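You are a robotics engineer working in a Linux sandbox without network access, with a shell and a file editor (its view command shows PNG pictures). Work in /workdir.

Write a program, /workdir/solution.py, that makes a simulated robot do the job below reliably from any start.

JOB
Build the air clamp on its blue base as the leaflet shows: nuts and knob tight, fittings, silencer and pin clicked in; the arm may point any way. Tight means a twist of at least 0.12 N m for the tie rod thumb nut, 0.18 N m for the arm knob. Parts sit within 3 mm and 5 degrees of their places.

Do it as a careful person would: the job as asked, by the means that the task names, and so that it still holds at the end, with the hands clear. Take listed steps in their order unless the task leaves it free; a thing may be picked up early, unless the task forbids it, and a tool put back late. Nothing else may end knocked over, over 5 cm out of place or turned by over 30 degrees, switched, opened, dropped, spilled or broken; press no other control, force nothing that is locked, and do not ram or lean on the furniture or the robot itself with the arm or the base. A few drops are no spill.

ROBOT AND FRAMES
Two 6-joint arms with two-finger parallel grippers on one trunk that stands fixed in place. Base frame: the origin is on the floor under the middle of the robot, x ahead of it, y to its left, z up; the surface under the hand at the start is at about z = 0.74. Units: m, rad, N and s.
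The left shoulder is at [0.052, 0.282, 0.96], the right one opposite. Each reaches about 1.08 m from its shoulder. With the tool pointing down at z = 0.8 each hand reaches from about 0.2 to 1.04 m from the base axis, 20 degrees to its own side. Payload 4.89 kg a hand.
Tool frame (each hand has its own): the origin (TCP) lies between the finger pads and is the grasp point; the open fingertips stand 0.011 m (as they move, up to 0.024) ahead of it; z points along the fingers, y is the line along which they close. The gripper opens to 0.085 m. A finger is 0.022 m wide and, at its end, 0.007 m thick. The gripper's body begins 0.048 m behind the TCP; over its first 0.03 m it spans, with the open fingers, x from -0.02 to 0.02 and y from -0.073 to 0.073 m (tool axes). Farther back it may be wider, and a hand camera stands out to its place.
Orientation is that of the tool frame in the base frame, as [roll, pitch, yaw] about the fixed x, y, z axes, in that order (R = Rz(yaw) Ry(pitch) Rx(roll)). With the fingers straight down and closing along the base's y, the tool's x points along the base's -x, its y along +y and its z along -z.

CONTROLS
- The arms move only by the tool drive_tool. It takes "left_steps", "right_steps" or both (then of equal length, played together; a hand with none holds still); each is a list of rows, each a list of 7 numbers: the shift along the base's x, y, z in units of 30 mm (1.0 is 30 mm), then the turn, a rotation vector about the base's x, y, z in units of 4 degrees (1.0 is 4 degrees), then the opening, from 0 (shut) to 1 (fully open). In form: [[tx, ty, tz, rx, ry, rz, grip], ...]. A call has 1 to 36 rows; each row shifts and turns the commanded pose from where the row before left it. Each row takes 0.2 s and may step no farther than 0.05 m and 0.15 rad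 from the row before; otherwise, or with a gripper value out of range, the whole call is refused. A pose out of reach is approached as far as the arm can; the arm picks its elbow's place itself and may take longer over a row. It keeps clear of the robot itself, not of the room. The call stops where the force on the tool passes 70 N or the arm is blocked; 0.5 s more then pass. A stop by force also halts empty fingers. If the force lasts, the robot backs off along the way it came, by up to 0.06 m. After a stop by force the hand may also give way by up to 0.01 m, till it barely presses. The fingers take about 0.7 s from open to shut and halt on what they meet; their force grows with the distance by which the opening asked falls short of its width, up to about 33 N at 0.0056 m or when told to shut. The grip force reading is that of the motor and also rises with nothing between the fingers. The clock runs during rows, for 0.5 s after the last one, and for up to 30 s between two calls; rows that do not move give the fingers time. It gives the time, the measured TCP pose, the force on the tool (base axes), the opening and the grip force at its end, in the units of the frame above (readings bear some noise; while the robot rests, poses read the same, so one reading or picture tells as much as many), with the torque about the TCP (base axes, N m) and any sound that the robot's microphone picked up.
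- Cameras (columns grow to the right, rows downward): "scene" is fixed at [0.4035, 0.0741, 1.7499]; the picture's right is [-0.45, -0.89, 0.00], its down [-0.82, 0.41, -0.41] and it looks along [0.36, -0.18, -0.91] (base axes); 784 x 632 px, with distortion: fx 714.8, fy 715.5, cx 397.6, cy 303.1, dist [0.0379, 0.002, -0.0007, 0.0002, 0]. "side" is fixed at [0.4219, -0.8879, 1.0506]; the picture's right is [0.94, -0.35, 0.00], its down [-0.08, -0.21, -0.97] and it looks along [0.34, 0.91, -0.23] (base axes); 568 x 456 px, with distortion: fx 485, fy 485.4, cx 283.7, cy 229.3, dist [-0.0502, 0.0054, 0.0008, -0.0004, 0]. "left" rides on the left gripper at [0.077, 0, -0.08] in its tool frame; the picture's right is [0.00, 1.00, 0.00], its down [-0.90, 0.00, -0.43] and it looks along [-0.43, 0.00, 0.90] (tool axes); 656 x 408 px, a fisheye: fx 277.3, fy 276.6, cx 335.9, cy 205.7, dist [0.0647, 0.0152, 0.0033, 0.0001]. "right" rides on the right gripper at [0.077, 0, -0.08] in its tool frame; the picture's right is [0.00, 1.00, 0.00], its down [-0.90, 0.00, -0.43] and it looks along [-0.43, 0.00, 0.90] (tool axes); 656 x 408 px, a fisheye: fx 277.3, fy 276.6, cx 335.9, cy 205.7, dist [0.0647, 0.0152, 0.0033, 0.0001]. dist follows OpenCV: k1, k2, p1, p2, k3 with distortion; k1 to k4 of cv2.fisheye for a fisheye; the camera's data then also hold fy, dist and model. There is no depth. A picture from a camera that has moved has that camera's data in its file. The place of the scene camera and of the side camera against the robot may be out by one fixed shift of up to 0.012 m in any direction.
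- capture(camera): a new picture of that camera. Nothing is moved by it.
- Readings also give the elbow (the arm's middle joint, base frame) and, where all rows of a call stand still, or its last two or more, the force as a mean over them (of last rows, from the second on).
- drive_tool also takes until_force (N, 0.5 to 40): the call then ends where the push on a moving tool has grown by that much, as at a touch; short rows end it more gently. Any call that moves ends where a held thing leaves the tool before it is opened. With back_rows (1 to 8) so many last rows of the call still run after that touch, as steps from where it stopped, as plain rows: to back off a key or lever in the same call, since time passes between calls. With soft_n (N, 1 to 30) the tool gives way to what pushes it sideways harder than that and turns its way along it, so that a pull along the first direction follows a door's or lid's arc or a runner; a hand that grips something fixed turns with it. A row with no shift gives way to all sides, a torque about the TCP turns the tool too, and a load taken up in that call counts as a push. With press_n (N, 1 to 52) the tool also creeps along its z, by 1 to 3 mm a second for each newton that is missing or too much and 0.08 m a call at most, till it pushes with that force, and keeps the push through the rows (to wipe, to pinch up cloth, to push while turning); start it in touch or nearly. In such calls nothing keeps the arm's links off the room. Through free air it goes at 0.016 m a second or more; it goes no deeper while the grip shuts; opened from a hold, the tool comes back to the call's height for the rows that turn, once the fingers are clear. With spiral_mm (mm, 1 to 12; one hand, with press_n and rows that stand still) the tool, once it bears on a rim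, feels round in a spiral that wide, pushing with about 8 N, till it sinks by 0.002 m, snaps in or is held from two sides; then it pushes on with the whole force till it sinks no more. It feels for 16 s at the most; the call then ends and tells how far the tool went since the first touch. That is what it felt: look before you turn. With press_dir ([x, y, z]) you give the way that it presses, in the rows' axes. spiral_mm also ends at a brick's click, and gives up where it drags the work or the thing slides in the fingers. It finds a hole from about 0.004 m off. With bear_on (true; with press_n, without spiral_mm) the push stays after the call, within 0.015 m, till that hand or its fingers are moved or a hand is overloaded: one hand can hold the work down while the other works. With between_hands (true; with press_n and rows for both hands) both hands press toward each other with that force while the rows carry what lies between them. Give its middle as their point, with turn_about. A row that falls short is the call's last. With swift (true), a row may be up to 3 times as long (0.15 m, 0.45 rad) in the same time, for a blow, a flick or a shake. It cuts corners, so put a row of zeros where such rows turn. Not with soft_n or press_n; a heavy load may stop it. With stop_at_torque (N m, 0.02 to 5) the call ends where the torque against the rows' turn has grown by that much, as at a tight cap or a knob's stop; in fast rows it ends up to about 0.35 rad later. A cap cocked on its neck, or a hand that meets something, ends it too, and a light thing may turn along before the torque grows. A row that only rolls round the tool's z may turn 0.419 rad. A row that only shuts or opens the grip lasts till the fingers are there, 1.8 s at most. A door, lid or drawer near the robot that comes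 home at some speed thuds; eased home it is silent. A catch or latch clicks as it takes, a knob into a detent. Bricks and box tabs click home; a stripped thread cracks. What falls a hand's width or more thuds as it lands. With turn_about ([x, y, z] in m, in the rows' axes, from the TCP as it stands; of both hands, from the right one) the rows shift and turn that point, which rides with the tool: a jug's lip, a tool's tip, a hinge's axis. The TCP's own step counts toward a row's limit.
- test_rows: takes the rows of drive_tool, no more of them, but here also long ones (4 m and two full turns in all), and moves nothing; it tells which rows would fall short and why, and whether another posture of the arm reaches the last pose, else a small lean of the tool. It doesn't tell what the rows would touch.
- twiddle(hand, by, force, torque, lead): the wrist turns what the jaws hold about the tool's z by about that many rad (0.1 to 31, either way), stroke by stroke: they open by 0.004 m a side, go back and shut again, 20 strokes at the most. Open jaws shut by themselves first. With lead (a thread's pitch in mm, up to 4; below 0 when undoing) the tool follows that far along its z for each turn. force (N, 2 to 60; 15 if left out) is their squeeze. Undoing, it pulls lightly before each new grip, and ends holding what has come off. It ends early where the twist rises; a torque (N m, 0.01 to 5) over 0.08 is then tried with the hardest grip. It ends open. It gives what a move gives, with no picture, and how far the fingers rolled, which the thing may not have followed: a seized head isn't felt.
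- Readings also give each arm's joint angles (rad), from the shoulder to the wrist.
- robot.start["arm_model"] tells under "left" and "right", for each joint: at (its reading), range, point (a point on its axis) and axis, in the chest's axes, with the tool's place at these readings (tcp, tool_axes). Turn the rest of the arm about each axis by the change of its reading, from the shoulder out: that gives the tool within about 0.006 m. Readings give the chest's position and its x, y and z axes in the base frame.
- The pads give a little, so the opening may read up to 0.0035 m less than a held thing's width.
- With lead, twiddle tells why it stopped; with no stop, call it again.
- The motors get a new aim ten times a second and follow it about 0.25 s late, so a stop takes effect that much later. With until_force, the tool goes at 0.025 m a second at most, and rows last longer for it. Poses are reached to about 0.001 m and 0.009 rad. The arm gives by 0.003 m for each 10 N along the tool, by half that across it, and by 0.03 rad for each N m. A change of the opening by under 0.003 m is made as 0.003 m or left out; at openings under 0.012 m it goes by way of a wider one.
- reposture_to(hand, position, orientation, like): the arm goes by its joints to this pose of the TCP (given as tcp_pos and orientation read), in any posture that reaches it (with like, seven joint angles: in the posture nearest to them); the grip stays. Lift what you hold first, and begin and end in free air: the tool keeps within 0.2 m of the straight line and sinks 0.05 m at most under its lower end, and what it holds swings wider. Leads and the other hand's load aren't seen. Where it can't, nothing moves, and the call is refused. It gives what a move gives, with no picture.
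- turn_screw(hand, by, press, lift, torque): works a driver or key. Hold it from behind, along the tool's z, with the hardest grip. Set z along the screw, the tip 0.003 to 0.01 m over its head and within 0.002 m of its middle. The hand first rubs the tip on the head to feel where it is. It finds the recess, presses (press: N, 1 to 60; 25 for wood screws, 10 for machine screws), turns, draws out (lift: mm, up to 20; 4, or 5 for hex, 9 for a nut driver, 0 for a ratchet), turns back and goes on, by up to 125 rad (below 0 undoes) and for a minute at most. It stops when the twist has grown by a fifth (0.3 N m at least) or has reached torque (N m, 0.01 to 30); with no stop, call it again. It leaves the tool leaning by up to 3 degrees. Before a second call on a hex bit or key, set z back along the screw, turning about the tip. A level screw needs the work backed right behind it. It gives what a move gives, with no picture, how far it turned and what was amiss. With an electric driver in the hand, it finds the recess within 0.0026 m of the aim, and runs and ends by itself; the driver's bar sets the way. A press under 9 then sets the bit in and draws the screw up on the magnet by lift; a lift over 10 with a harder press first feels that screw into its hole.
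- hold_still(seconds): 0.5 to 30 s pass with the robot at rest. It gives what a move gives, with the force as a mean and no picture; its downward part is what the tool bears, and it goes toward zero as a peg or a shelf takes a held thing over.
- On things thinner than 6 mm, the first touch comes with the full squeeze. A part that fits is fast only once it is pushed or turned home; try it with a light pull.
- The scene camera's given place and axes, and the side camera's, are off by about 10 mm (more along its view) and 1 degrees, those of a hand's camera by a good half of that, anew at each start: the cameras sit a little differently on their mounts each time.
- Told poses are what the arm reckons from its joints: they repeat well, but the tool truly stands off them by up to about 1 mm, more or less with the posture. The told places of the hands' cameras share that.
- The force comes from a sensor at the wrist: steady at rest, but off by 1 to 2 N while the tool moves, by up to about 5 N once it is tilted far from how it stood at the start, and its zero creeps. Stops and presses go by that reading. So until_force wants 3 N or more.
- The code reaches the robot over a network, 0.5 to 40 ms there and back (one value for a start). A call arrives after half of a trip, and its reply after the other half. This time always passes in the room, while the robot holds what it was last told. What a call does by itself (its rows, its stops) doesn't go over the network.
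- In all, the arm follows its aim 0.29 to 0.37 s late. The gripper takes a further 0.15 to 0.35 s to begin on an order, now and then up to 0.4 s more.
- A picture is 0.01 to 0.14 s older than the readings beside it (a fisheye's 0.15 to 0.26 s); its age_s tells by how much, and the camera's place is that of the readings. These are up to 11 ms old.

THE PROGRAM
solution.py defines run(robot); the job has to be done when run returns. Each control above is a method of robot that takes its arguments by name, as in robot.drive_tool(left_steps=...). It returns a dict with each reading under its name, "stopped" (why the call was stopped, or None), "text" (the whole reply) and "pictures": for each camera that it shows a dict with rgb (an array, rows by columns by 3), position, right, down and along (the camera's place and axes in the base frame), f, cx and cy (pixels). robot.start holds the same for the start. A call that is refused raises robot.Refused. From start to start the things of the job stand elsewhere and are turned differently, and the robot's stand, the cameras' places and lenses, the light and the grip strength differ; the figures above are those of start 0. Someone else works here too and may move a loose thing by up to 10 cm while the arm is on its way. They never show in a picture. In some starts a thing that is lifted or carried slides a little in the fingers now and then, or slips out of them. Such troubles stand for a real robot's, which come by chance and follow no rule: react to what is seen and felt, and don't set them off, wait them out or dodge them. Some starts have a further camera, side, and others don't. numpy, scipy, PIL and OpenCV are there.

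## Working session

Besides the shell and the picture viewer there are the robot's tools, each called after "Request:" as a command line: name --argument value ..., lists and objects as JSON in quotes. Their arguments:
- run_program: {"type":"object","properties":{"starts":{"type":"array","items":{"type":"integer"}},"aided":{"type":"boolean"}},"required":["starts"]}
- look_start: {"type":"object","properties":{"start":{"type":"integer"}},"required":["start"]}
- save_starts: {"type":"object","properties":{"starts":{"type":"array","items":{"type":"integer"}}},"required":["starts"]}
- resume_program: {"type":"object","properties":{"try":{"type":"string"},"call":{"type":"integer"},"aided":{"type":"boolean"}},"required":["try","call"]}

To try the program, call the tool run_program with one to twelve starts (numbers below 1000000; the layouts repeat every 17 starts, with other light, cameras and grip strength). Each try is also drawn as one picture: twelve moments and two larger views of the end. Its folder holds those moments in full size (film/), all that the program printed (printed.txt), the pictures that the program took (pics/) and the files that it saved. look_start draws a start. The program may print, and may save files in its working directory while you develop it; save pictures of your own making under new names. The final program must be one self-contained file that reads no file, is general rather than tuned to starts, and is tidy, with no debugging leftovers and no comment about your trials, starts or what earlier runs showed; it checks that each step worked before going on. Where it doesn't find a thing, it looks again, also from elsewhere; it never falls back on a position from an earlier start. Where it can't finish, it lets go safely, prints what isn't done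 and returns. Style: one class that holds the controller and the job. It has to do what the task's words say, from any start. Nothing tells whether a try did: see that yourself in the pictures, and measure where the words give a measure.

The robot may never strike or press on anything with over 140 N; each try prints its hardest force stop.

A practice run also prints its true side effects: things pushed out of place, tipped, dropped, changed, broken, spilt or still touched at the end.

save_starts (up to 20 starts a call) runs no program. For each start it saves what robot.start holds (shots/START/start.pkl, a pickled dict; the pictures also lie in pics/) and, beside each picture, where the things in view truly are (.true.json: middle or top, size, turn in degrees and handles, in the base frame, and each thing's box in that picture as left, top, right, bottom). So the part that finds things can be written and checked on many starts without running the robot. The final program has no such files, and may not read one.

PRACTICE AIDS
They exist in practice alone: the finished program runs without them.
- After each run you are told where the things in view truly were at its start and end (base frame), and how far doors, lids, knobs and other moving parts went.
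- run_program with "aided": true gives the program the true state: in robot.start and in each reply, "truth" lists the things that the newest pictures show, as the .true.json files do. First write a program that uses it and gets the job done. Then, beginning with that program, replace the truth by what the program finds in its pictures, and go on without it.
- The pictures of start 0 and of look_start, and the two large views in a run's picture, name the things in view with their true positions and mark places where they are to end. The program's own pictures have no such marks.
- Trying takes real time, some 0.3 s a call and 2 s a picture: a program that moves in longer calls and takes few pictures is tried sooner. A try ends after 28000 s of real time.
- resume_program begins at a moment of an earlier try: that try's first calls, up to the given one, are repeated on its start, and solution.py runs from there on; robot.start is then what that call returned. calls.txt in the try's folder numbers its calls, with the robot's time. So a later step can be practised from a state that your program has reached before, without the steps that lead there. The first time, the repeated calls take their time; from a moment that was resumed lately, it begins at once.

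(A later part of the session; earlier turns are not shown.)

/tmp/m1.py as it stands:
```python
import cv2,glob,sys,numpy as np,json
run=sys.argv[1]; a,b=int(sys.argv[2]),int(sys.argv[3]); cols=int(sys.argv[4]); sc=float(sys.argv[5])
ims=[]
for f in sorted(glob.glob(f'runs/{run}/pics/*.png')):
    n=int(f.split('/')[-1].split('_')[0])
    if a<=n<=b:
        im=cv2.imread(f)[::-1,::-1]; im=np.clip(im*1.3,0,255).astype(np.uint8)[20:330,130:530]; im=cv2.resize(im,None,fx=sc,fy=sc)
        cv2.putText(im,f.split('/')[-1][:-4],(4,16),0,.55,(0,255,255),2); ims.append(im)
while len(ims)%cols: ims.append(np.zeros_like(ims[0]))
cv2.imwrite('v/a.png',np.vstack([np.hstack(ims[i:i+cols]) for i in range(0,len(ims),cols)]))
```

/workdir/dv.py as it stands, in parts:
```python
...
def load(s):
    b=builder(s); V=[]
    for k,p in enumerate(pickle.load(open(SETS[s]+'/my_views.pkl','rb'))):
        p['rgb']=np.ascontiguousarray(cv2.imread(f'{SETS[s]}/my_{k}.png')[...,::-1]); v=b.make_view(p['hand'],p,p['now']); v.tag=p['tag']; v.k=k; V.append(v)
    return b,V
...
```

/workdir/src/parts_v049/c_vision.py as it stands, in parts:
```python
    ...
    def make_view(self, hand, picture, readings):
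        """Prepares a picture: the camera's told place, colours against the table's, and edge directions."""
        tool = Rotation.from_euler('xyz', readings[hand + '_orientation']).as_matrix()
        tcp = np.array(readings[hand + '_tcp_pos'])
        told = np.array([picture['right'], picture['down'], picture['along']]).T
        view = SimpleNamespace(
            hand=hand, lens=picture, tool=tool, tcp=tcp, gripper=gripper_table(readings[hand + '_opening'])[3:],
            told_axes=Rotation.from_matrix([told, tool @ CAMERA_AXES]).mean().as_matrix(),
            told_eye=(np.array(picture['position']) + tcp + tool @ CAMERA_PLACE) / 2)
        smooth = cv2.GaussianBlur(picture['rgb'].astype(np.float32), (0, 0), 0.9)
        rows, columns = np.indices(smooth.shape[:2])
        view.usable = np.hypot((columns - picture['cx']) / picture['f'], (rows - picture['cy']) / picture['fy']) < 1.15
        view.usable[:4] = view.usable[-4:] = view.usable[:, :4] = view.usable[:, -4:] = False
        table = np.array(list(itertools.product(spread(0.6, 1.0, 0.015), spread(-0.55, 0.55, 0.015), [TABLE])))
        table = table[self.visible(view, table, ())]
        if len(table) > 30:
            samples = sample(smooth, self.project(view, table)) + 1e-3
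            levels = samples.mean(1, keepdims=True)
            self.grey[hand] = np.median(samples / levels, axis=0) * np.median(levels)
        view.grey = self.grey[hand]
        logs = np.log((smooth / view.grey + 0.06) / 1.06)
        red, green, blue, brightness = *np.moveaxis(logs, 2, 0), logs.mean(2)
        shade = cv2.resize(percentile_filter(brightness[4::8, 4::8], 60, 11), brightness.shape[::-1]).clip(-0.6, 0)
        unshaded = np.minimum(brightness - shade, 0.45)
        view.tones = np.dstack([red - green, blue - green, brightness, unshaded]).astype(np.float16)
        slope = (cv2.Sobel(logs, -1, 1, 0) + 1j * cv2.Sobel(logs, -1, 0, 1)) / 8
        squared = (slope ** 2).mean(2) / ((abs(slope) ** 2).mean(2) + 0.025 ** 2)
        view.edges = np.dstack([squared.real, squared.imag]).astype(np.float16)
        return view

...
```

Request:
run_program --starts '[142,141,127,128,129,130,131,132,133,134,135,159]' --aided false

```text
start 142: the program ran to its end; ended at 1489 s after 670 calls; force stops 0; side effects: none; picture: runs/052_start142/film.png
truly, at the start (base frame, m): cylinder gasket middle [0.818, 0.147, 0.755], turned -94.0 degrees; cylinder gasket middle [0.904, 0.143, 0.755], turned -88.0 degrees; buffer ring middle [0.875, -0.039, 0.744], turned 138.0 degrees; buffer ring middle [1.053, 0.206, 0.744], turned -170.0 degrees; cylinder barrel middle [0.761, -0.02, 0.765], turned 117.0 degrees; piston rod middle [0.804, -0.347, 0.8], turned 158.0 degrees; piston ring middle [0.831, 0.235, 0.744], turned 108.0 degrees; cylinder head middle [0.682, -0.192, 0.749], turned -117.0 degrees; rod bush middle [0.911, -0.381, 0.752], turned -118.0 degrees; rod wiper middle [0.618, -0.47, 0.744], turned 11.0 degrees; clamp arm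 middle [0.673, -0.306, 0.747], turned -96.0 degrees; tie rod thumb nut middle [1.028, -0.502, 0.751], turned 22.0 degrees; tie rod thumb nut middle [0.799, -0.51, 0.751], turned 22.0 degrees; tie rod thumb nut middle [0.803, -0.454, 0.751], turned 130.0 degrees; tie rod thumb nut middle [1.006, -0.442, 0.751], turned -10.0 degrees; arm knob middle [0.639, -0.419, 0.749], turned 45.0 degrees
truly, at the end (base frame, m): cylinder gasket middle [0.864, -0.161, 0.767], turned -90.0 degrees; cylinder gasket middle [0.865, -0.16, 0.82], turned -90.0 degrees; buffer ring middle [0.864, -0.16, 0.77], turned -165.0 degrees; buffer ring middle [0.864, -0.161, 0.8], turned -134.0 degrees; cylinder barrel middle [0.865, -0.16, 0.794], turned -90.0 degrees; piston rod middle [0.864, -0.16, 0.834], turned 180.0 degrees; piston ring middle [0.864, -0.161, 0.792], turned 83.0 degrees; cylinder head middle [0.864, -0.16, 0.831], turned -90.0 degrees; rod bush middle [0.864, -0.16, 0.836], turned -101.0 degrees; rod wiper middle [0.864, -0.16, 0.852], turned 42.0 degrees; clamp arm middle [0.861, -0.131, 0.875], turned 96.0 degrees; tie rod thumb nut middle [0.845, -0.124, 0.851], turned -2.0 degrees; tie rod thumb nut middle [0.883, -0.196, 0.851], turned -12.0 degrees; tie rod thumb nut middle [0.845, -0.196, 0.851], turned 173.0 degrees; tie rod thumb nut middle [0.883, -0.124, 0.851], turned -1.0 degrees; arm knob middle [0.864, -0.159, 0.891], turned -55.0 degrees
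Trying again, as the barrel is not where it was.
The air clamp is built.

start 141: the program ran to its end; ended at 1610 s after 708 calls; force stops 0; side effects: none; picture: runs/052_start141/film.png
truly, at the start (base frame, m): cylinder gasket middle [0.815, 0.145, 0.755], turned -90.0 degrees; cylinder gasket middle [0.901, 0.144, 0.755], turned -90.0 degrees; buffer ring middle [0.637, 0.265, 0.744], turned -45.0 degrees; buffer ring middle [1.001, -0.083, 0.744], turned 1.0 degrees; cylinder barrel middle [1.043, 0.12, 0.765], turned -81.0 degrees; piston rod middle [0.704, 0.006, 0.8], turned -161.0 degrees; piston ring middle [0.847, 0.265, 0.744], turned 74.0 degrees; cylinder head middle [0.805, 0.014, 0.749], turned 82.0 degrees; rod bush middle [0.67, -0.574, 0.752], turned 142.0 degrees; rod wiper middle [0.676, -0.339, 0.744], turned 141.0 degrees; clamp arm middle [0.688, -0.207, 0.747], turned -122.0 degrees; tie rod thumb nut middle [0.662, -0.455, 0.751], turned -163.0 degrees; tie rod thumb nut middle [0.726, -0.297, 0.751], turned -19.0 degrees; tie rod thumb nut middle [1.01, -0.199, 0.751], turned 86.0 degrees; tie rod thumb nut middle [0.621, -0.424, 0.751], turned 20.0 degrees; arm knob middle [0.711, -0.078, 0.749], turned 96.0 degrees
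truly, at the end (base frame, m): cylinder gasket middle [0.864, -0.161, 0.767], turned -90.0 degrees; cylinder gasket middle [0.864, -0.16, 0.82], turned -91.0 degrees; buffer ring middle [0.864, -0.161, 0.77], turned -15.0 degrees; buffer ring middle [0.864, -0.16, 0.8], turned 17.0 degrees; cylinder barrel middle [0.864, -0.16, 0.794], turned -92.0 degrees; piston rod middle [0.864, -0.16, 0.834], turned 180.0 degrees; piston ring middle [0.864, -0.16, 0.792], turned 43.0 degrees; cylinder head middle [0.864, -0.16, 0.831], turned 89.0 degrees; rod bush middle [0.863, -0.16, 0.836], turned -170.0 degrees; rod wiper middle [0.863, -0.16, 0.852], turned 164.0 degrees; clamp arm middle [0.861, -0.131, 0.875], turned 96.0 degrees; tie rod thumb nut middle [0.883, -0.125, 0.851], turned -137.0 degrees; tie rod thumb nut middle [0.882, -0.197, 0.851], turned -72.0 degrees; tie rod thumb nut middle [0.845, -0.124, 0.851], turned 51.0 degrees; tie rod thumb nut middle [0.844, -0.196, 0.851], turned 47.0 degrees; arm knob middle [0.863, -0.16, 0.891], turned -35.0 degrees
Trying again, as the piston rod slipped out of the fingers.
The air clamp is built.

start 127: the program ran to its end; ended at 1734 s after 741 calls; force stops 0; side effects: none; picture: runs/052_start127/film.png
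truly, at the start (base frame, m): cylinder gasket middle [0.818, 0.342, 0.755], turned -92.0 degrees; cylinder gasket middle [0.903, 0.345, 0.755], turned -90.0 degrees; buffer ring middle [0.754, 0.306, 0.744], turned -149.0 degrees; buffer ring middle [0.681, 0.334, 0.744], turned 150.0 degrees; cylinder barrel middle [0.933, 0.192, 0.765], turned 26.0 degrees; piston rod middle [0.721, 0.485, 0.8], turned 15.0 degrees; piston ring middle [0.797, 0.493, 0.744], turned 37.0 degrees; cylinder head middle [0.781, 0.185, 0.749], turned -165.0 degrees; rod bush middle [0.857, -0.348, 0.752], turned -58.0 degrees; rod wiper middle [0.798, -0.156, 0.744], turned 39.0 degrees; clamp arm middle [0.678, 0.182, 0.747], turned -63.0 degrees; tie rod thumb nut middle [0.874, -0.289, 0.751], turned -89.0 degrees; tie rod thumb nut middle [0.942, -0.068, 0.751], turned -91.0 degrees; tie rod thumb nut middle [0.978, -0.285, 0.751], turned -165.0 degrees; tie rod thumb nut middle [0.767, -0.217, 0.751], turned -17.0 degrees; arm knob middle [0.762, -0.436, 0.749], turned -136.0 degrees
truly, at the end (base frame, m): cylinder gasket middle [0.865, 0.042, 0.767], turned 87.0 degrees; cylinder gasket middle [0.866, 0.042, 0.82], turned -92.0 degrees; buffer ring middle [0.866, 0.042, 0.77], turned 133.0 degrees; buffer ring middle [0.866, 0.042, 0.8], turned 132.0 degrees; cylinder barrel middle [0.866, 0.042, 0.794], turned -92.0 degrees; piston rod middle [0.866, 0.042, 0.834], turned -19.0 degrees; cylinder head middle [0.866, 0.041, 0.831], turned 88.0 degrees; rod bush middle [0.866, 0.041, 0.836], turned -17.0 degrees; rod wiper middle [0.866, 0.041, 0.852], turned 70.0 degrees; clamp arm middle [0.859, 0.013, 0.875], turned -103.0 degrees; tie rod thumb nut middle [0.845, 0.007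, 0.851], turned -82.0 degrees; tie rod thumb nut middle [0.848, 0.079, 0.851], turned -148.0 degrees; tie rod thumb nut middle [0.886, 0.077, 0.851], turned -139.0 degrees; tie rod thumb nut middle [0.883, 0.005, 0.851], turned 15.0 degrees; arm knob middle [0.866, 0.041, 0.891], turned 133.0 degrees; pressure pin middle [0.852, -0.018, 0.877], turned -145.0 degrees
Trying again, as the head slipped out of the fingers.
Trying again, as the left hand has no free way.
Trying again, as the head slipped out of the fingers.
The air clamp is built.

start 128: the program ran to its end; ended at 1470 s after 668 calls; force stops 0; side effects: none; picture: runs/052_start128/film.png
truly, at the start (base frame, m): cylinder gasket middle [0.814, 0.348, 0.755], turned -89.0 degrees; cylinder gasket middle [0.894, 0.344, 0.755], turned -84.0 degrees; buffer ring middle [0.782, 0.272, 0.744], turned -90.0 degrees; buffer ring middle [0.75, 0.453, 0.744], turned 58.0 degrees; cylinder barrel middle [0.696, 0.166, 0.765], turned -82.0 degrees; piston rod middle [0.644, 0.058, 0.8], turned -75.0 degrees; piston ring middle [0.702, 0.292, 0.744], turned 142.0 degrees; cylinder head middle [0.913, 0.191, 0.749], turned 134.0 degrees; rod bush middle [0.868, -0.264, 0.752], turned 121.0 degrees; rod wiper middle [0.797, -0.309, 0.744], turned 99.0 degrees; clamp arm middle [0.661, -0.089, 0.747], turned -63.0 degrees; tie rod thumb nut middle [0.824, 0.213, 0.751], turned -168.0 degrees; tie rod thumb nut middle [1.054, -0.184, 0.751], turned -3.0 degrees; tie rod thumb nut middle [0.824, -0.159, 0.751], turned 105.0 degrees; tie rod thumb nut middle [1.05, -0.227, 0.751], turned 68.0 degrees; arm knob middle [0.701, 0.011, 0.749], turned 166.0 degrees
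truly, at the end (base frame, m): cylinder gasket middle [0.863, 0.039, 0.767], turned 90.0 degrees; cylinder gasket middle [0.863, 0.04, 0.82], turned 90.0 degrees; buffer ring middle [0.865, 0.04, 0.8], turned -137.0 degrees; buffer ring middle [0.864, 0.039, 0.77], turned -30.0 degrees; cylinder barrel middle [0.864, 0.039, 0.794], turned -90.0 degrees; piston rod middle [0.865, 0.039, 0.834], turned -110.0 degrees; piston ring middle [0.865, 0.04, 0.792], turned 91.0 degrees; cylinder head middle [0.865, 0.04, 0.831], turned 90.0 degrees; rod bush middle [0.865, 0.039, 0.836], turned 169.0 degrees; rod wiper middle [0.865, 0.039, 0.852], turned 144.0 degrees; clamp arm middle [0.858, 0.011, 0.875], turned -104.0 degrees; tie rod thumb nut middle [0.883, 0.004, 0.851], turned 144.0 degrees; tie rod thumb nut middle [0.845, 0.076, 0.851], turned -27.0 degrees; tie rod thumb nut middle [0.845, 0.004, 0.851], turned 103.0 degrees; tie rod thumb nut middle [0.883, 0.076, 0.851], turned 94.0 degrees; arm knob middle [0.865, 0.039, 0.891], turned 35.0 degrees
The air clamp is built.

start 129: the program ran to its end; ended at 1467 s after 674 calls; force stops 0; side effects: none; picture: runs/052_start129/film.png
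truly, at the start (base frame, m): cylinder gasket middle [0.815, 0.295, 0.755], turned -90.0 degrees; cylinder gasket middle [0.907, 0.292, 0.755], turned -87.0 degrees; buffer ring middle [0.649, 0.344, 0.744], turned -34.0 degrees; buffer ring middle [0.715, 0.332, 0.744], turned -72.0 degrees; cylinder barrel middle [0.853, 0.117, 0.765], turned 21.0 degrees; piston rod middle [0.694, 0.269, 0.8], turned -162.0 degrees; piston ring middle [0.738, 0.017, 0.744], turned -116.0 degrees; cylinder head middle [0.742, 0.443, 0.749], turned -11.0 degrees; rod bush middle [0.872, -0.143, 0.752], turned -33.0 degrees; rod wiper middle [0.679, 0.038, 0.744], turned -83.0 degrees; clamp arm middle [0.657, -0.105, 0.747], turned 148.0 degrees; tie rod thumb nut middle [0.956, -0.348, 0.751], turned -172.0 degrees; tie rod thumb nut middle [0.975, -0.077, 0.751], turned -32.0 degrees; tie rod thumb nut middle [0.655, -0.269, 0.751], turned 155.0 degrees; tie rod thumb nut middle [0.92, -0.233, 0.751], turned -156.0 degrees; arm knob middle [0.814, -0.209, 0.749], turned 163.0 degrees
truly, at the end (base frame, m): cylinder gasket middle [0.864, -0.011, 0.82], turned -90.0 degrees; cylinder gasket middle [0.864, -0.01, 0.767], turned -89.0 degrees; buffer ring middle [0.864, -0.01, 0.77], turned -102.0 degrees; cylinder barrel middle [0.864, -0.01, 0.794], turned -90.0 degrees; piston rod middle [0.864, -0.01, 0.834], turned -179.0 degrees; piston ring middle [0.864, -0.01, 0.792], turned -105.0 degrees; cylinder head middle [0.865, -0.01, 0.831], turned -90.0 degrees; rod bush middle [0.864, -0.01, 0.836], turned -11.0 degrees; rod wiper middle [0.864, -0.009, 0.852], turned -51.0 degrees; clamp arm middle [0.86, 0.019, 0.875], turned 97.0 degrees; tie rod thumb nut middle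 [0.883, 0.026, 0.851], turned -163.0 degrees; tie rod thumb nut middle [0.845, 0.026, 0.851], turned -60.0 degrees; tie rod thumb nut middle [0.845, -0.046, 0.851], turned 172.0 degrees; tie rod thumb nut middle [0.883, -0.046, 0.851], turned 152.0 degrees; arm knob middle [0.864, -0.009, 0.891], turned 53.0 degrees; pressure pin middle [0.856, 0.051, 0.877], turned 74.0 degrees
Trying again, as the fingers missed the wiper.
The air clamp is built.

start 130: the program ran to its end; ended at 1543 s after 687 calls; force stops 0; side effects: none; picture: runs/052_start130/film.png
truly, at the start (base frame, m): cylinder gasket middle [0.815, 0.245, 0.755], turned -90.0 degrees; cylinder gasket middle [0.904, 0.242, 0.755], turned -91.0 degrees; buffer ring middle [0.89, 0.065, 0.744], turned -128.0 degrees; buffer ring middle [0.767, 0.336, 0.744], turned 175.0 degrees; cylinder barrel middle [0.771, 0.115, 0.765], turned -1.0 degrees; piston rod middle [0.984, 0.097, 0.8], turned -35.0 degrees; piston ring middle [0.689, -0.01, 0.744], turned 52.0 degrees; cylinder head middle [0.665, -0.101, 0.749], turned 145.0 degrees; rod bush middle [0.952, -0.234, 0.752], turned 26.0 degrees; rod wiper middle [0.741, 0.058, 0.744], turned 2.0 degrees; clamp arm middle [0.725, 0.219, 0.747], turned 105.0 degrees; tie rod thumb nut middle [0.898, -0.322, 0.751], turned -20.0 degrees; tie rod thumb nut middle [0.627, -0.379, 0.751], turned 51.0 degrees; tie rod thumb nut middle [0.803, -0.479, 0.751], turned -46.0 degrees; tie rod thumb nut middle [0.677, -0.297, 0.751], turned 42.0 degrees; arm knob middle [0.848, -0.207, 0.749], turned 88.0 degrees
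truly, at the end (base frame, m): cylinder gasket middle [0.864, -0.06, 0.767], turned -90.0 degrees; cylinder gasket middle [0.864, -0.061, 0.82], turned -90.0 degrees; buffer ring middle [0.864, -0.06, 0.8], turned -163.0 degrees; buffer ring middle [0.864, -0.06, 0.77], turned -155.0 degrees; cylinder barrel middle [0.865, -0.06, 0.794], turned 90.0 degrees; piston rod middle [0.864, -0.06, 0.834], turned -89.0 degrees; piston ring middle [0.865, -0.06, 0.792], turned -1.0 degrees; cylinder head middle [0.864, -0.061, 0.831], turned 90.0 degrees; rod bush middle [0.864, -0.06, 0.836], turned 33.0 degrees; rod wiper middle [0.864, -0.06, 0.852], turned -19.0 degrees; clamp arm middle [0.861, -0.031, 0.875], turned 97.0 degrees; tie rod thumb nut middle [0.883, -0.024, 0.851], turned -11.0 degrees; tie rod thumb nut middle [0.845, -0.024, 0.851], turned 14.0 degrees; tie rod thumb nut middle [0.845, -0.096, 0.851], turned -17.0 degrees; tie rod thumb nut middle [0.883, -0.096, 0.851], turned -11.0 degrees; arm knob middle [0.864, -0.059, 0.891], turned -36.0 degrees
Trying again, as the arm slipped out of the fingers.
The air clamp is built.

start 131: the program ran to its end; ended at 1432 s after 658 calls; force stops 0; side effects: none; picture: runs/052_start131/film.png
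truly, at the start (base frame, m): cylinder gasket middle [0.819, 0.196, 0.755], turned -92.0 degrees; cylinder gasket middle [0.906, 0.196, 0.755], turned -90.0 degrees; buffer ring middle [0.856, -0.262, 0.744], turned -110.0 degrees; buffer ring middle [0.655, -0.129, 0.744], turned -124.0 degrees; cylinder barrel middle [0.948, 0.061, 0.765], turned 14.0 degrees; piston rod middle [0.664, 0.05, 0.8], turned -68.0 degrees; piston ring middle [0.778, 0.329, 0.744], turned -19.0 degrees; cylinder head middle [0.824, 0.051, 0.749], turned 72.0 degrees; rod bush middle [0.63, -0.183, 0.752], turned 81.0 degrees; rod wiper middle [0.818, -0.402, 0.744], turned -121.0 degrees; clamp arm middle [0.708, -0.212, 0.747], turned -23.0 degrees; tie rod thumb nut middle [0.73, -0.095, 0.751], turned -100.0 degrees; tie rod thumb nut middle [0.727, 0.076, 0.751], turned -3.0 degrees; tie rod thumb nut middle [0.89, -0.381, 0.751], turned -68.0 degrees; tie rod thumb nut middle [0.952, -0.148, 0.751], turned -102.0 degrees; arm knob middle [0.643, -0.338, 0.749], turned 156.0 degrees
truly, at the end (base frame, m): cylinder gasket middle [0.864, -0.111, 0.767], turned -90.0 degrees; cylinder gasket middle [0.865, -0.11, 0.82], turned -90.0 degrees; buffer ring middle [0.864, -0.11, 0.8], turned -96.0 degrees; buffer ring middle [0.864, -0.111, 0.77], turned -65.0 degrees; cylinder barrel middle [0.864, -0.11, 0.794], turned 90.0 degrees; piston rod middle [0.864, -0.11, 0.834], turned -90.0 degrees; piston ring middle [0.864, -0.11, 0.792], turned -58.0 degrees; cylinder head middle [0.865, -0.111, 0.831], turned 90.0 degrees; rod bush middle [0.864, -0.11, 0.836], turned 79.0 degrees; rod wiper middle [0.864, -0.11, 0.852], turned -88.0 degrees; clamp arm middle [0.861, -0.081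, 0.875], turned 96.0 degrees; tie rod thumb nut middle [0.845, -0.146, 0.851], turned -99.0 degrees; tie rod thumb nut middle [0.883, -0.146, 0.851], turned -80.0 degrees; tie rod thumb nut middle [0.883, -0.074, 0.851], turned -57.0 degrees; tie rod thumb nut middle [0.845, -0.074, 0.851], turned 29.0 degrees; arm knob middle [0.864, -0.11, 0.891], turned 42.0 degrees
The air clamp is built.

start 132: the program ran to its end; ended at 1604 s after 717 calls; force stops 0; side effects: none; picture: runs/052_start132/film.png
truly, at the start (base frame, m): cylinder gasket middle [0.825, 0.345, 0.755], turned -89.0 degrees; cylinder gasket middle [0.903, 0.344, 0.755], turned -98.0 degrees; buffer ring middle [0.971, 0.082, 0.744], turned -105.0 degrees; buffer ring middle [0.808, 0.47, 0.744], turned -161.0 degrees; cylinder barrel middle [0.897, 0.193, 0.765], turned 167.0 degrees; piston rod middle [0.801, -0.143, 0.8], turned -130.0 degrees; piston ring middle [0.758, 0.223, 0.744], turned 112.0 degrees; cylinder head middle [0.656, 0.317, 0.749], turned 46.0 degrees; rod bush middle [0.659, -0.278, 0.752], turned -54.0 degrees; rod wiper middle [0.851, -0.277, 0.744], turned -27.0 degrees; clamp arm middle [0.651, 0.0, 0.747], turned -10.0 degrees; tie rod thumb nut middle [0.95, 0.131, 0.751], turned -173.0 degrees; tie rod thumb nut middle [0.67, -0.19, 0.751], turned -2.0 degrees; tie rod thumb nut middle [0.909, -0.066, 0.751], turned 161.0 degrees; tie rod thumb nut middle [0.898, -0.183, 0.751], turned 115.0 degrees; arm knob middle [0.864, -0.119, 0.749], turned -63.0 degrees
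truly, at the end (base frame, m): cylinder gasket middle [0.865, 0.039, 0.82], turned -90.0 degrees; cylinder gasket middle [0.864, 0.04, 0.767], turned 90.0 degrees; buffer ring middle [0.865, 0.04, 0.8], turned -80.0 degrees; buffer ring middle [0.864, 0.04, 0.77], turned 125.0 degrees; cylinder barrel middle [0.864, 0.04, 0.794], turned 90.0 degrees; piston rod middle [0.865, 0.04, 0.834], turned -111.0 degrees; piston ring middle [0.865, 0.04, 0.792], turned 100.0 degrees; cylinder head middle [0.865, 0.04, 0.831], turned -90.0 degrees; rod bush middle [0.865, 0.04, 0.836], turned -11.0 degrees; rod wiper middle [0.864, 0.039, 0.852], turned 5.0 degrees; clamp arm middle [0.857, 0.011, 0.875], turned -105.0 degrees; tie rod thumb nut middle [0.883, 0.076, 0.851], turned -145.0 degrees; tie rod thumb nut middle [0.845, 0.004, 0.851], turned -8.0 degrees; tie rod thumb nut middle [0.845, 0.076, 0.851], turned 92.0 degrees; tie rod thumb nut middle [0.883, 0.004, 0.851], turned 156.0 degrees; arm knob middle [0.865, 0.039, 0.891], turned 175.0 degrees
Trying again, as the barrel is not where it was.
The air clamp is built.

start 133: the program ran to its end; ended at 1553 s after 690 calls; force stops 0; side effects: none; picture: runs/052_start133/film.png
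truly, at the start (base frame, m): cylinder gasket middle [0.817, 0.24, 0.755], turned -93.0 degrees; cylinder gasket middle [0.903, 0.245, 0.755], turned -90.0 degrees; buffer ring middle [0.722, -0.064, 0.744], turned 167.0 degrees; buffer ring middle [0.929, 0.134, 0.744], turned 60.0 degrees; cylinder barrel middle [0.965, -0.072, 0.765], turned 94.0 degrees; piston rod middle [0.669, 0.063, 0.8], turned -124.0 degrees; piston ring middle [0.717, 0.235, 0.744], turned -3.0 degrees; cylinder head middle [0.825, 0.086, 0.749], turned 88.0 degrees; rod bush middle [0.755, -0.115, 0.752], turned -85.0 degrees; rod wiper middle [0.837, -0.167, 0.744], turned -43.0 degrees; clamp arm middle [0.667, -0.37, 0.747], turned -37.0 degrees; tie rod thumb nut middle [0.727, 0.031, 0.751], turned -119.0 degrees; tie rod thumb nut middle [0.754, -0.019, 0.751], turned 81.0 degrees; tie rod thumb nut middle [0.815, -0.344, 0.751], turned -78.0 degrees; tie rod thumb nut middle [0.664, -0.23, 0.751], turned -56.0 degrees; arm knob middle [0.78, -0.265, 0.749], turned 48.0 degrees
truly, at the end (base frame, m): cylinder gasket middle [0.863, -0.06, 0.82], turned -90.0 degrees; cylinder gasket middle [0.864, -0.059, 0.767], turned -90.0 degrees; buffer ring middle [0.863, -0.06, 0.77], turned -135.0 degrees; buffer ring middle [0.863, -0.06, 0.8], turned 5.0 degrees; cylinder barrel middle [0.863, -0.06, 0.794], turned -90.0 degrees; piston rod middle [0.863, -0.06, 0.834], turned -179.0 degrees; piston ring middle [0.863, -0.06, 0.792], turned -77.0 degrees; cylinder head middle [0.863, -0.06, 0.831], turned 90.0 degrees; rod bush middle [0.863, -0.06, 0.836], turned -79.0 degrees; rod wiper middle [0.863, -0.06, 0.852], turned -62.0 degrees; clamp arm middle [0.859, -0.031, 0.875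], turned 97.0 degrees; tie rod thumb nut middle [0.882, -0.024, 0.851], turned -148.0 degrees; tie rod thumb nut middle [0.844, -0.024, 0.851], turned 13.0 degrees; tie rod thumb nut middle [0.844, -0.096, 0.851], turned -57.0 degrees; tie rod thumb nut middle [0.882, -0.096, 0.851], turned -107.0 degrees; arm knob middle [0.863, -0.059, 0.891], turned -65.0 degrees
Trying again, as the barrel is not where it was.
The air clamp is built.

start 134: the program ran to its end; ended at 1515 s after 666 calls; force stops 0; side effects: none; picture: runs/052_start134/film.png
truly, at the start (base frame, m): cylinder gasket middle [0.81, 0.35, 0.755], turned -88.0 degrees; cylinder gasket middle [0.9, 0.347, 0.755], turned -95.0 degrees; buffer ring middle [0.935, 0.277, 0.744], turned -116.0 degrees; buffer ring middle [0.71, 0.355, 0.744], turned 111.0 degrees; cylinder barrel middle [0.855, 0.193, 0.765], turned 170.0 degrees; piston rod middle [0.97, 0.214, 0.8], turned 14.0 degrees; piston ring middle [0.737, 0.285, 0.744], turned -86.0 degrees; cylinder head middle [0.683, 0.134, 0.749], turned 90.0 degrees; rod bush middle [0.802, -0.11, 0.752], turned -155.0 degrees; rod wiper middle [0.879, -0.176, 0.744], turned -29.0 degrees; clamp arm middle [0.638, -0.194, 0.747], turned -105.0 degrees; tie rod thumb nut middle [0.823, -0.157, 0.751], turned 162.0 degrees; tie rod thumb nut middle [0.966, -0.158, 0.751], turned 27.0 degrees; tie rod thumb nut middle [0.949, -0.002, 0.751], turned 165.0 degrees; tie rod thumb nut middle [0.871, -0.324, 0.751], turned 31.0 degrees; arm knob middle [0.984, -0.05, 0.749], turned -82.0 degrees
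truly, at the end (base frame, m): cylinder gasket middle [0.864, 0.04, 0.82], turned -90.0 degrees; cylinder gasket middle [0.864, 0.04, 0.767], turned 89.0 degrees; buffer ring middle [0.864, 0.04, 0.8], turned -169.0 degrees; buffer ring middle [0.864, 0.04, 0.77], turned 20.0 degrees; cylinder barrel middle [0.864, 0.04, 0.794], turned 90.0 degrees; piston rod middle [0.864, 0.039, 0.834], turned -20.0 degrees; piston ring middle [0.864, 0.04, 0.792], turned -137.0 degrees; cylinder head middle [0.864, 0.039, 0.831], turned 90.0 degrees; rod bush middle [0.864, 0.039, 0.836], turned -131.0 degrees; rod wiper middle [0.864, 0.039, 0.852], turned 1.0 degrees; clamp arm middle [0.857, 0.01, 0.874], turned -104.0 degrees; tie rod thumb nut middle [0.882, 0.004, 0.851], turned -172.0 degrees; tie rod thumb nut middle [0.883, 0.076, 0.851], turned 30.0 degrees; tie rod thumb nut middle [0.845, 0.076, 0.851], turned 36.0 degrees; tie rod thumb nut middle [0.844, 0.004, 0.851], turned 36.0 degrees; arm knob middle [0.864, 0.038, 0.891], turned 144.0 degrees
The air clamp is built.

start 135: the program ran to its end; ended at 1499 s after 694 calls; force stops 0; side effects: none; picture: runs/052_start135/film.png
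truly, at the start (base frame, m): cylinder gasket middle [0.815, 0.201, 0.755], turned -89.0 degrees; cylinder gasket middle [0.903, 0.195, 0.755], turned -90.0 degrees; buffer ring middle [0.625, 0.073, 0.744], turned -47.0 degrees; buffer ring middle [0.773, 0.11, 0.744], turned -84.0 degrees; cylinder barrel middle [0.727, 0.007, 0.765], turned 91.0 degrees; piston rod middle [0.639, -0.03, 0.8], turned 77.0 degrees; piston ring middle [0.755, 0.281, 0.744], turned -92.0 degrees; cylinder head middle [0.866, 0.057, 0.749], turned -120.0 degrees; rod bush middle [0.986, -0.048, 0.752], turned -53.0 degrees; rod wiper middle [0.72, -0.236, 0.744], turned 101.0 degrees; clamp arm middle [0.66, -0.298, 0.747], turned -67.0 degrees; tie rod thumb nut middle [0.808, -0.28, 0.751], turned 47.0 degrees; tie rod thumb nut middle [0.863, -0.308, 0.751], turned 141.0 degrees; tie rod thumb nut middle [0.719, -0.545, 0.751], turned 62.0 degrees; tie rod thumb nut middle [0.882, -0.468, 0.751], turned 102.0 degrees; arm knob middle [0.738, -0.173, 0.749], turned 52.0 degrees
truly, at the end (base frame, m): cylinder gasket middle [0.864, -0.11, 0.767], turned -90.0 degrees; cylinder gasket middle [0.864, -0.11, 0.82], turned -90.0 degrees; buffer ring middle [0.864, -0.11, 0.77], turned -6.0 degrees; buffer ring middle [0.864, -0.11, 0.8], turned -156.0 degrees; cylinder barrel middle [0.864, -0.109, 0.794], turned 90.0 degrees; piston rod middle [0.864, -0.11, 0.834], turned 0.0 degrees; piston ring middle [0.864, -0.11, 0.792], turned 174.0 degrees; cylinder head middle [0.864, -0.111, 0.831], turned -90.0 degrees; rod bush middle [0.864, -0.11, 0.836], turned -28.0 degrees; rod wiper middle [0.863, -0.11, 0.852], turned 111.0 degrees; clamp arm middle [0.86, -0.081, 0.875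], turned 96.0 degrees; tie rod thumb nut middle [0.845, -0.146, 0.851], turned 60.0 degrees; tie rod thumb nut middle [0.883, -0.146, 0.851], turned 92.0 degrees; tie rod thumb nut middle [0.845, -0.074, 0.851], turned 24.0 degrees; tie rod thumb nut middle [0.883, -0.074, 0.851], turned 122.0 degrees; arm knob middle [0.864, -0.11, 0.891], turned -68.0 degrees
Trying again, as the silencer slipped out of the fingers.
The air clamp is built.

start 159: the program ran to its end; ended at 1457 s after 659 calls; force stops 0; side effects: none; picture: runs/052_start159/film.png
truly, at the start (base frame, m): cylinder gasket middle [0.818, 0.148, 0.755], turned -94.0 degrees; cylinder gasket middle [0.904, 0.143, 0.755], turned -88.0 degrees; buffer ring middle [0.875, -0.039, 0.744], turned 138.0 degrees; buffer ring middle [1.053, 0.207, 0.744], turned -170.0 degrees; cylinder barrel middle [0.761, -0.019, 0.765], turned 117.0 degrees; piston rod middle [0.804, -0.347, 0.8], turned 158.0 degrees; piston ring middle [0.831, 0.236, 0.744], turned 108.0 degrees; cylinder head middle [0.682, -0.192, 0.749], turned -117.0 degrees; rod bush middle [0.911, -0.381, 0.752], turned -118.0 degrees; rod wiper middle [0.618, -0.47, 0.744], turned 11.0 degrees; clamp arm middle [0.673, -0.306, 0.747], turned -96.0 degrees; tie rod thumb nut middle [1.028, -0.502, 0.751], turned 22.0 degrees; tie rod thumb nut middle [0.799, -0.51, 0.751], turned 22.0 degrees; tie rod thumb nut middle [0.803, -0.454, 0.751], turned 130.0 degrees; tie rod thumb nut middle [1.006, -0.441, 0.751], turned -10.0 degrees; arm knob middle [0.639, -0.419, 0.749], turned 45.0 degrees
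truly, at the end (base frame, m): cylinder gasket middle [0.863, -0.16, 0.767], turned -90.0 degrees; cylinder gasket middle [0.864, -0.16, 0.82], turned -90.0 degrees; buffer ring middle [0.864, -0.16, 0.77], turned -163.0 degrees; buffer ring middle [0.864, -0.161, 0.8], turned -133.0 degrees; cylinder barrel middle [0.865, -0.16, 0.794], turned -90.0 degrees; piston rod middle [0.864, -0.16, 0.834], turned 179.0 degrees; piston ring middle [0.864, -0.161, 0.792], turned 84.0 degrees; cylinder head middle [0.864, -0.161, 0.831], turned -90.0 degrees; rod bush middle [0.864, -0.16, 0.836], turned -101.0 degrees; rod wiper middle [0.864, -0.16, 0.852], turned 42.0 degrees; clamp arm middle [0.862, -0.131, 0.875], turned 95.0 degrees; tie rod thumb nut middle [0.845, -0.124, 0.851], turned 0.0 degrees; tie rod thumb nut middle [0.883, -0.196, 0.851], turned -12.0 degrees; tie rod thumb nut middle [0.845, -0.196, 0.851], turned 162.0 degrees; tie rod thumb nut middle [0.883, -0.124, 0.851], turned 2.0 degrees; arm knob middle [0.864, -0.16, 0.891], turned -58.0 degrees
The air clamp is built.
```

```bash
cd /workdir; python - <<'E'
import cv2,glob,numpy as np,json
S=[142,141,127,128,129,130,131,132,133,134,135,159]; ims=[]
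for s in S:
    f=sorted(glob.glob(f'runs/052_start{s}/pics/*_left.png')+glob.glob(f'runs/052_start{s}/pics/*_right.png'),key=lambda f:int(f.split('/')[-1].split('_')[0]))[-1]
    im=cv2.imread(f)[::-1,::-1]; im=np.clip(im*(140/np.median(im)),0,255).astype(np.uint8)[90:390,180:480]; im=cv2.resize(im,None,fx=1.5,fy=1.5,interpolation=cv2.INTER_CUBIC)
    cv2.putText(im,str(s),(4,20),0,.7,(0,255,255),2); ims.append(im)
cv2.imwrite('v/a.png',np.vstack([np.hstack(ims[i:i+4]) for i in range(0,12,4)]))
ims=[]
for s in S:
    f=sorted(glob.glob(f'runs/052_start{s}/film/*.png'))[-1]; im=cv2.imread(f); j=json.load(open(f'runs/052_start{s}/pics/000_scene.json'))
    y={142:-.16,141:-.16,127:.04,128:.04,129:-.01,130:-.06,131:-.11,132:.04,133:-.06,134:.04,135:-.11,159:-.16}[s]
    d=np.array([.85,y,.81])-j['position']; k=im.shape[1]/784; u=(j['cx']+j['f']*(d@j['right'])/(d@j['along']))*k; v=(j['cy']+j['f']*(d@j['down'])/(d@j['along']))*k
    r=int(70*k); im=im[int(v)-r:int(v)+r,int(u)-r:int(u)+r]; im=np.clip(im*(130/np.median(im)),0,255).astype(np.uint8); im=cv2.resize(im,(420,420),interpolation=cv2.INTER_CUBIC)
    cv2.putText(im,str(s),(4,20),0,.7,(0,255,255),2); ims.append(im)
cv2.imwrite('v/b.png',np.vstack([np.hstack(ims[i:i+4]) for i in range(0,12,4)]))
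E
```

```text
(no output)
```

View /workdir/v/a.png

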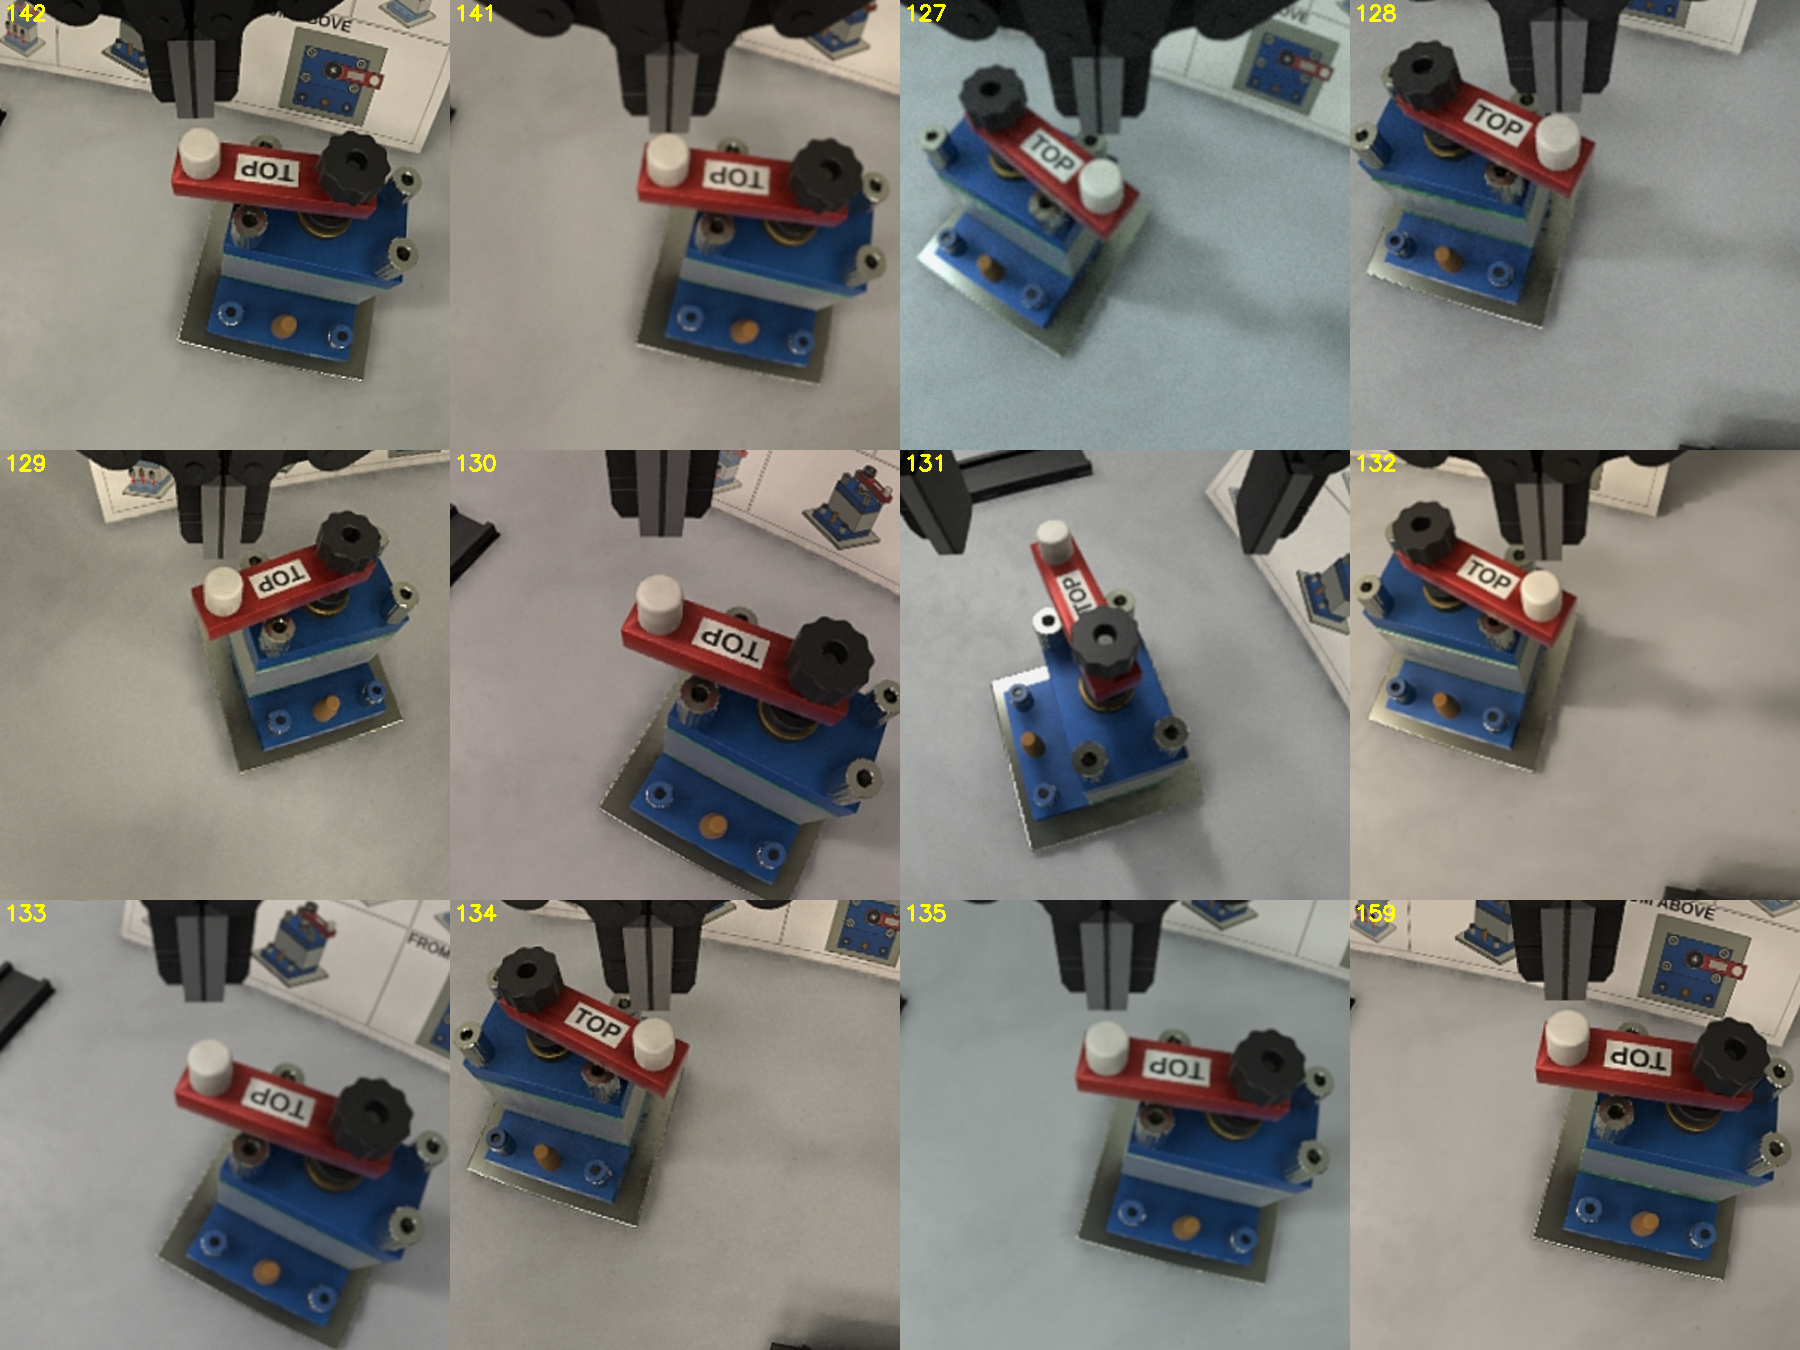

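View /workdir/v/b.png

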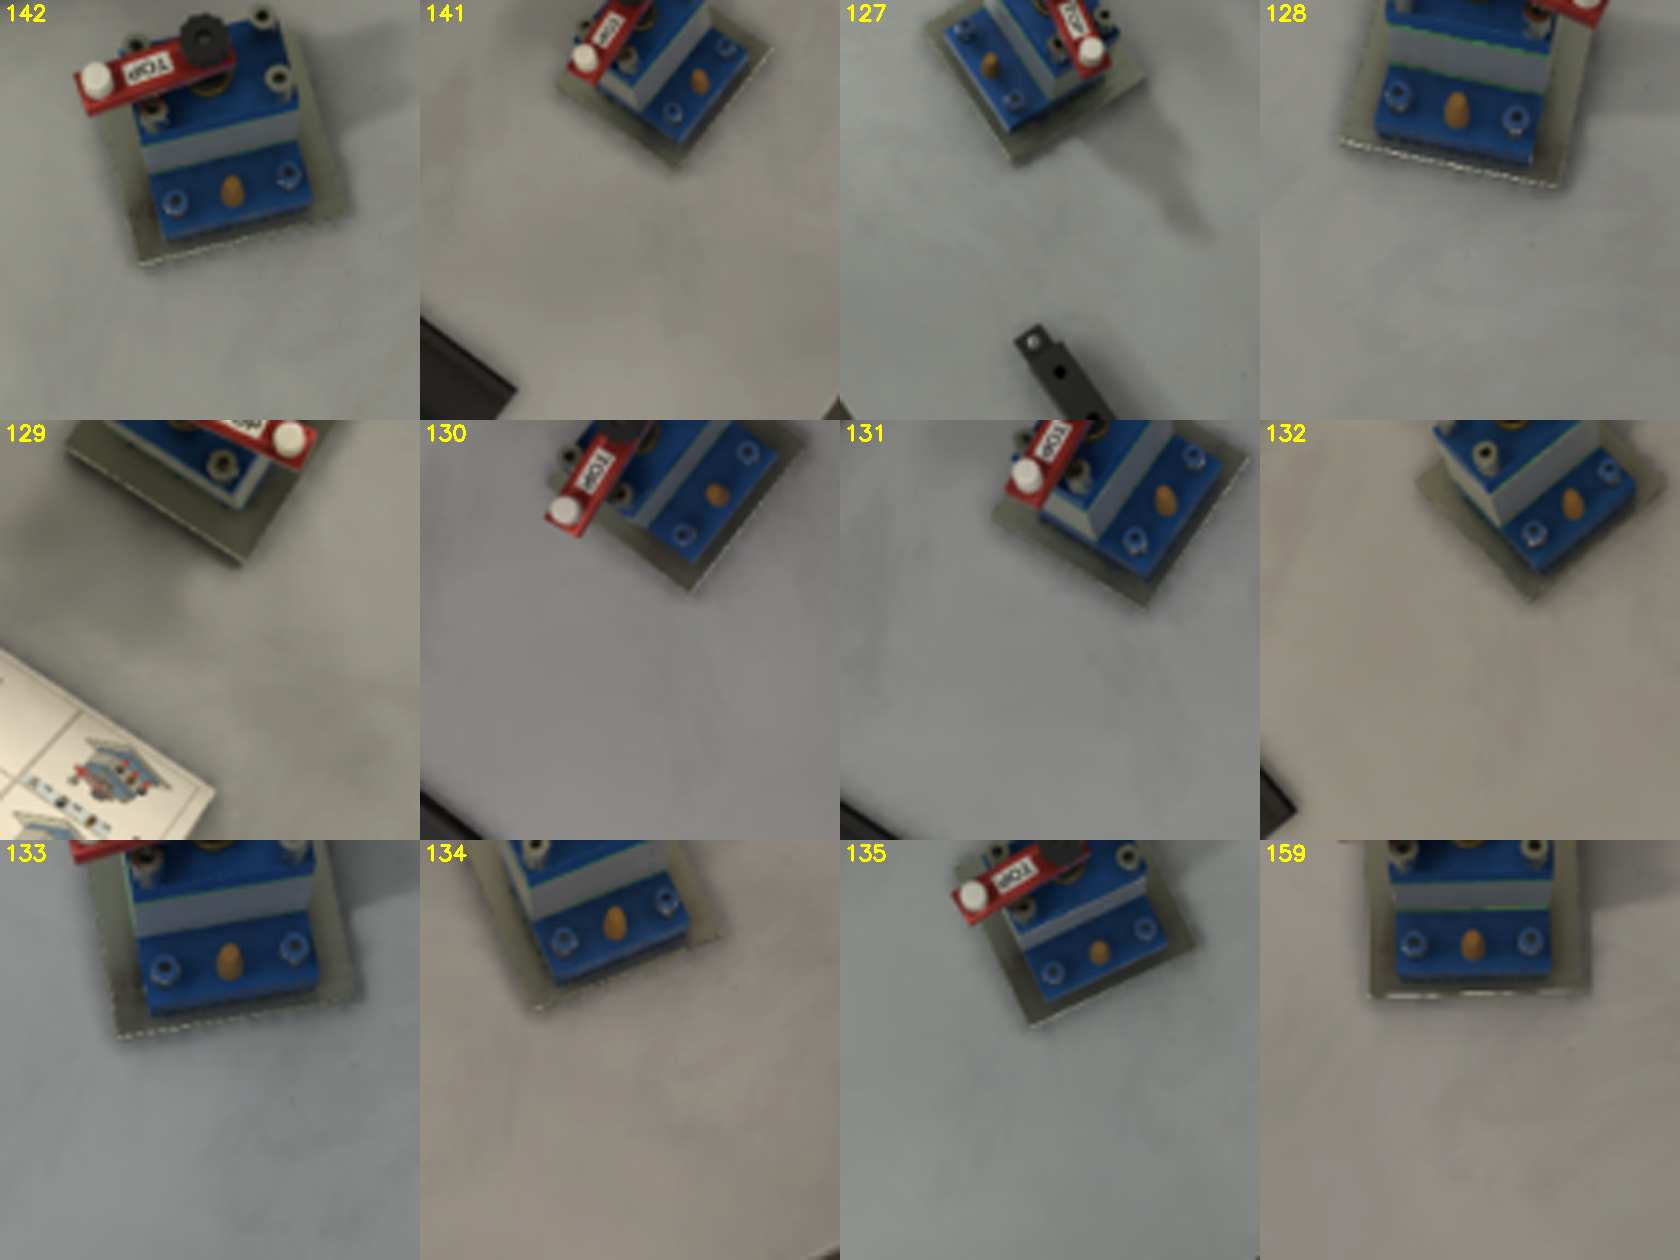

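```bash
cd /workdir; python /tmp/m1.py 052_start127 150 215 6 0.7; cp v/a.png /tmp/a1.png; python /tmp/m1.py 052_start129 150 205 6 0.7; python -c "
import cv2,numpy as np
cv2.imwrite('v/a.png',np.vstack([cv2.imread('/tmp/a1.png'),cv2.imread('v/a.png')]))"; cmp solution.py runs/052_start159/solution.py && echo same; grep -n "#" solution.py | cut -c1-150; grep -c "^class " solution.py
```

```text
same
31:# Colours as logarithms against the table's: (red - green, blue - green, brightness) and their spreads.
185:# What gives a thing away from above: a colour at a height, between two radii (mm).
203:# The loose parts in the order in which they are looked for, with the level that they stand at.
208:# Views of a spot: the hand's yaw against its arm's bearing, its tilt, and the camera's height over the spot.
238:# Threads: their lead and the twist (N m) that they are tightened with. A stroke ends at this angle of the last joint.
243:# Where the pin is tried round the place that its hole is thought to be at.
545:    # ---------------------------------------------------------------- moving
682:    # ---------------------------------------------------------------- pictures
762:    # ---------------------------------------------------------------- fitting models to pictures
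870:    # ---------------------------------------------------------------- finding things
1058:    # ---------------------------------------------------------------- planning
1174:    # ---------------------------------------------------------------- looking round
1357:    # ---------------------------------------------------------------- handling parts
1648:    # ---------------------------------------------------------------- the job
1
```

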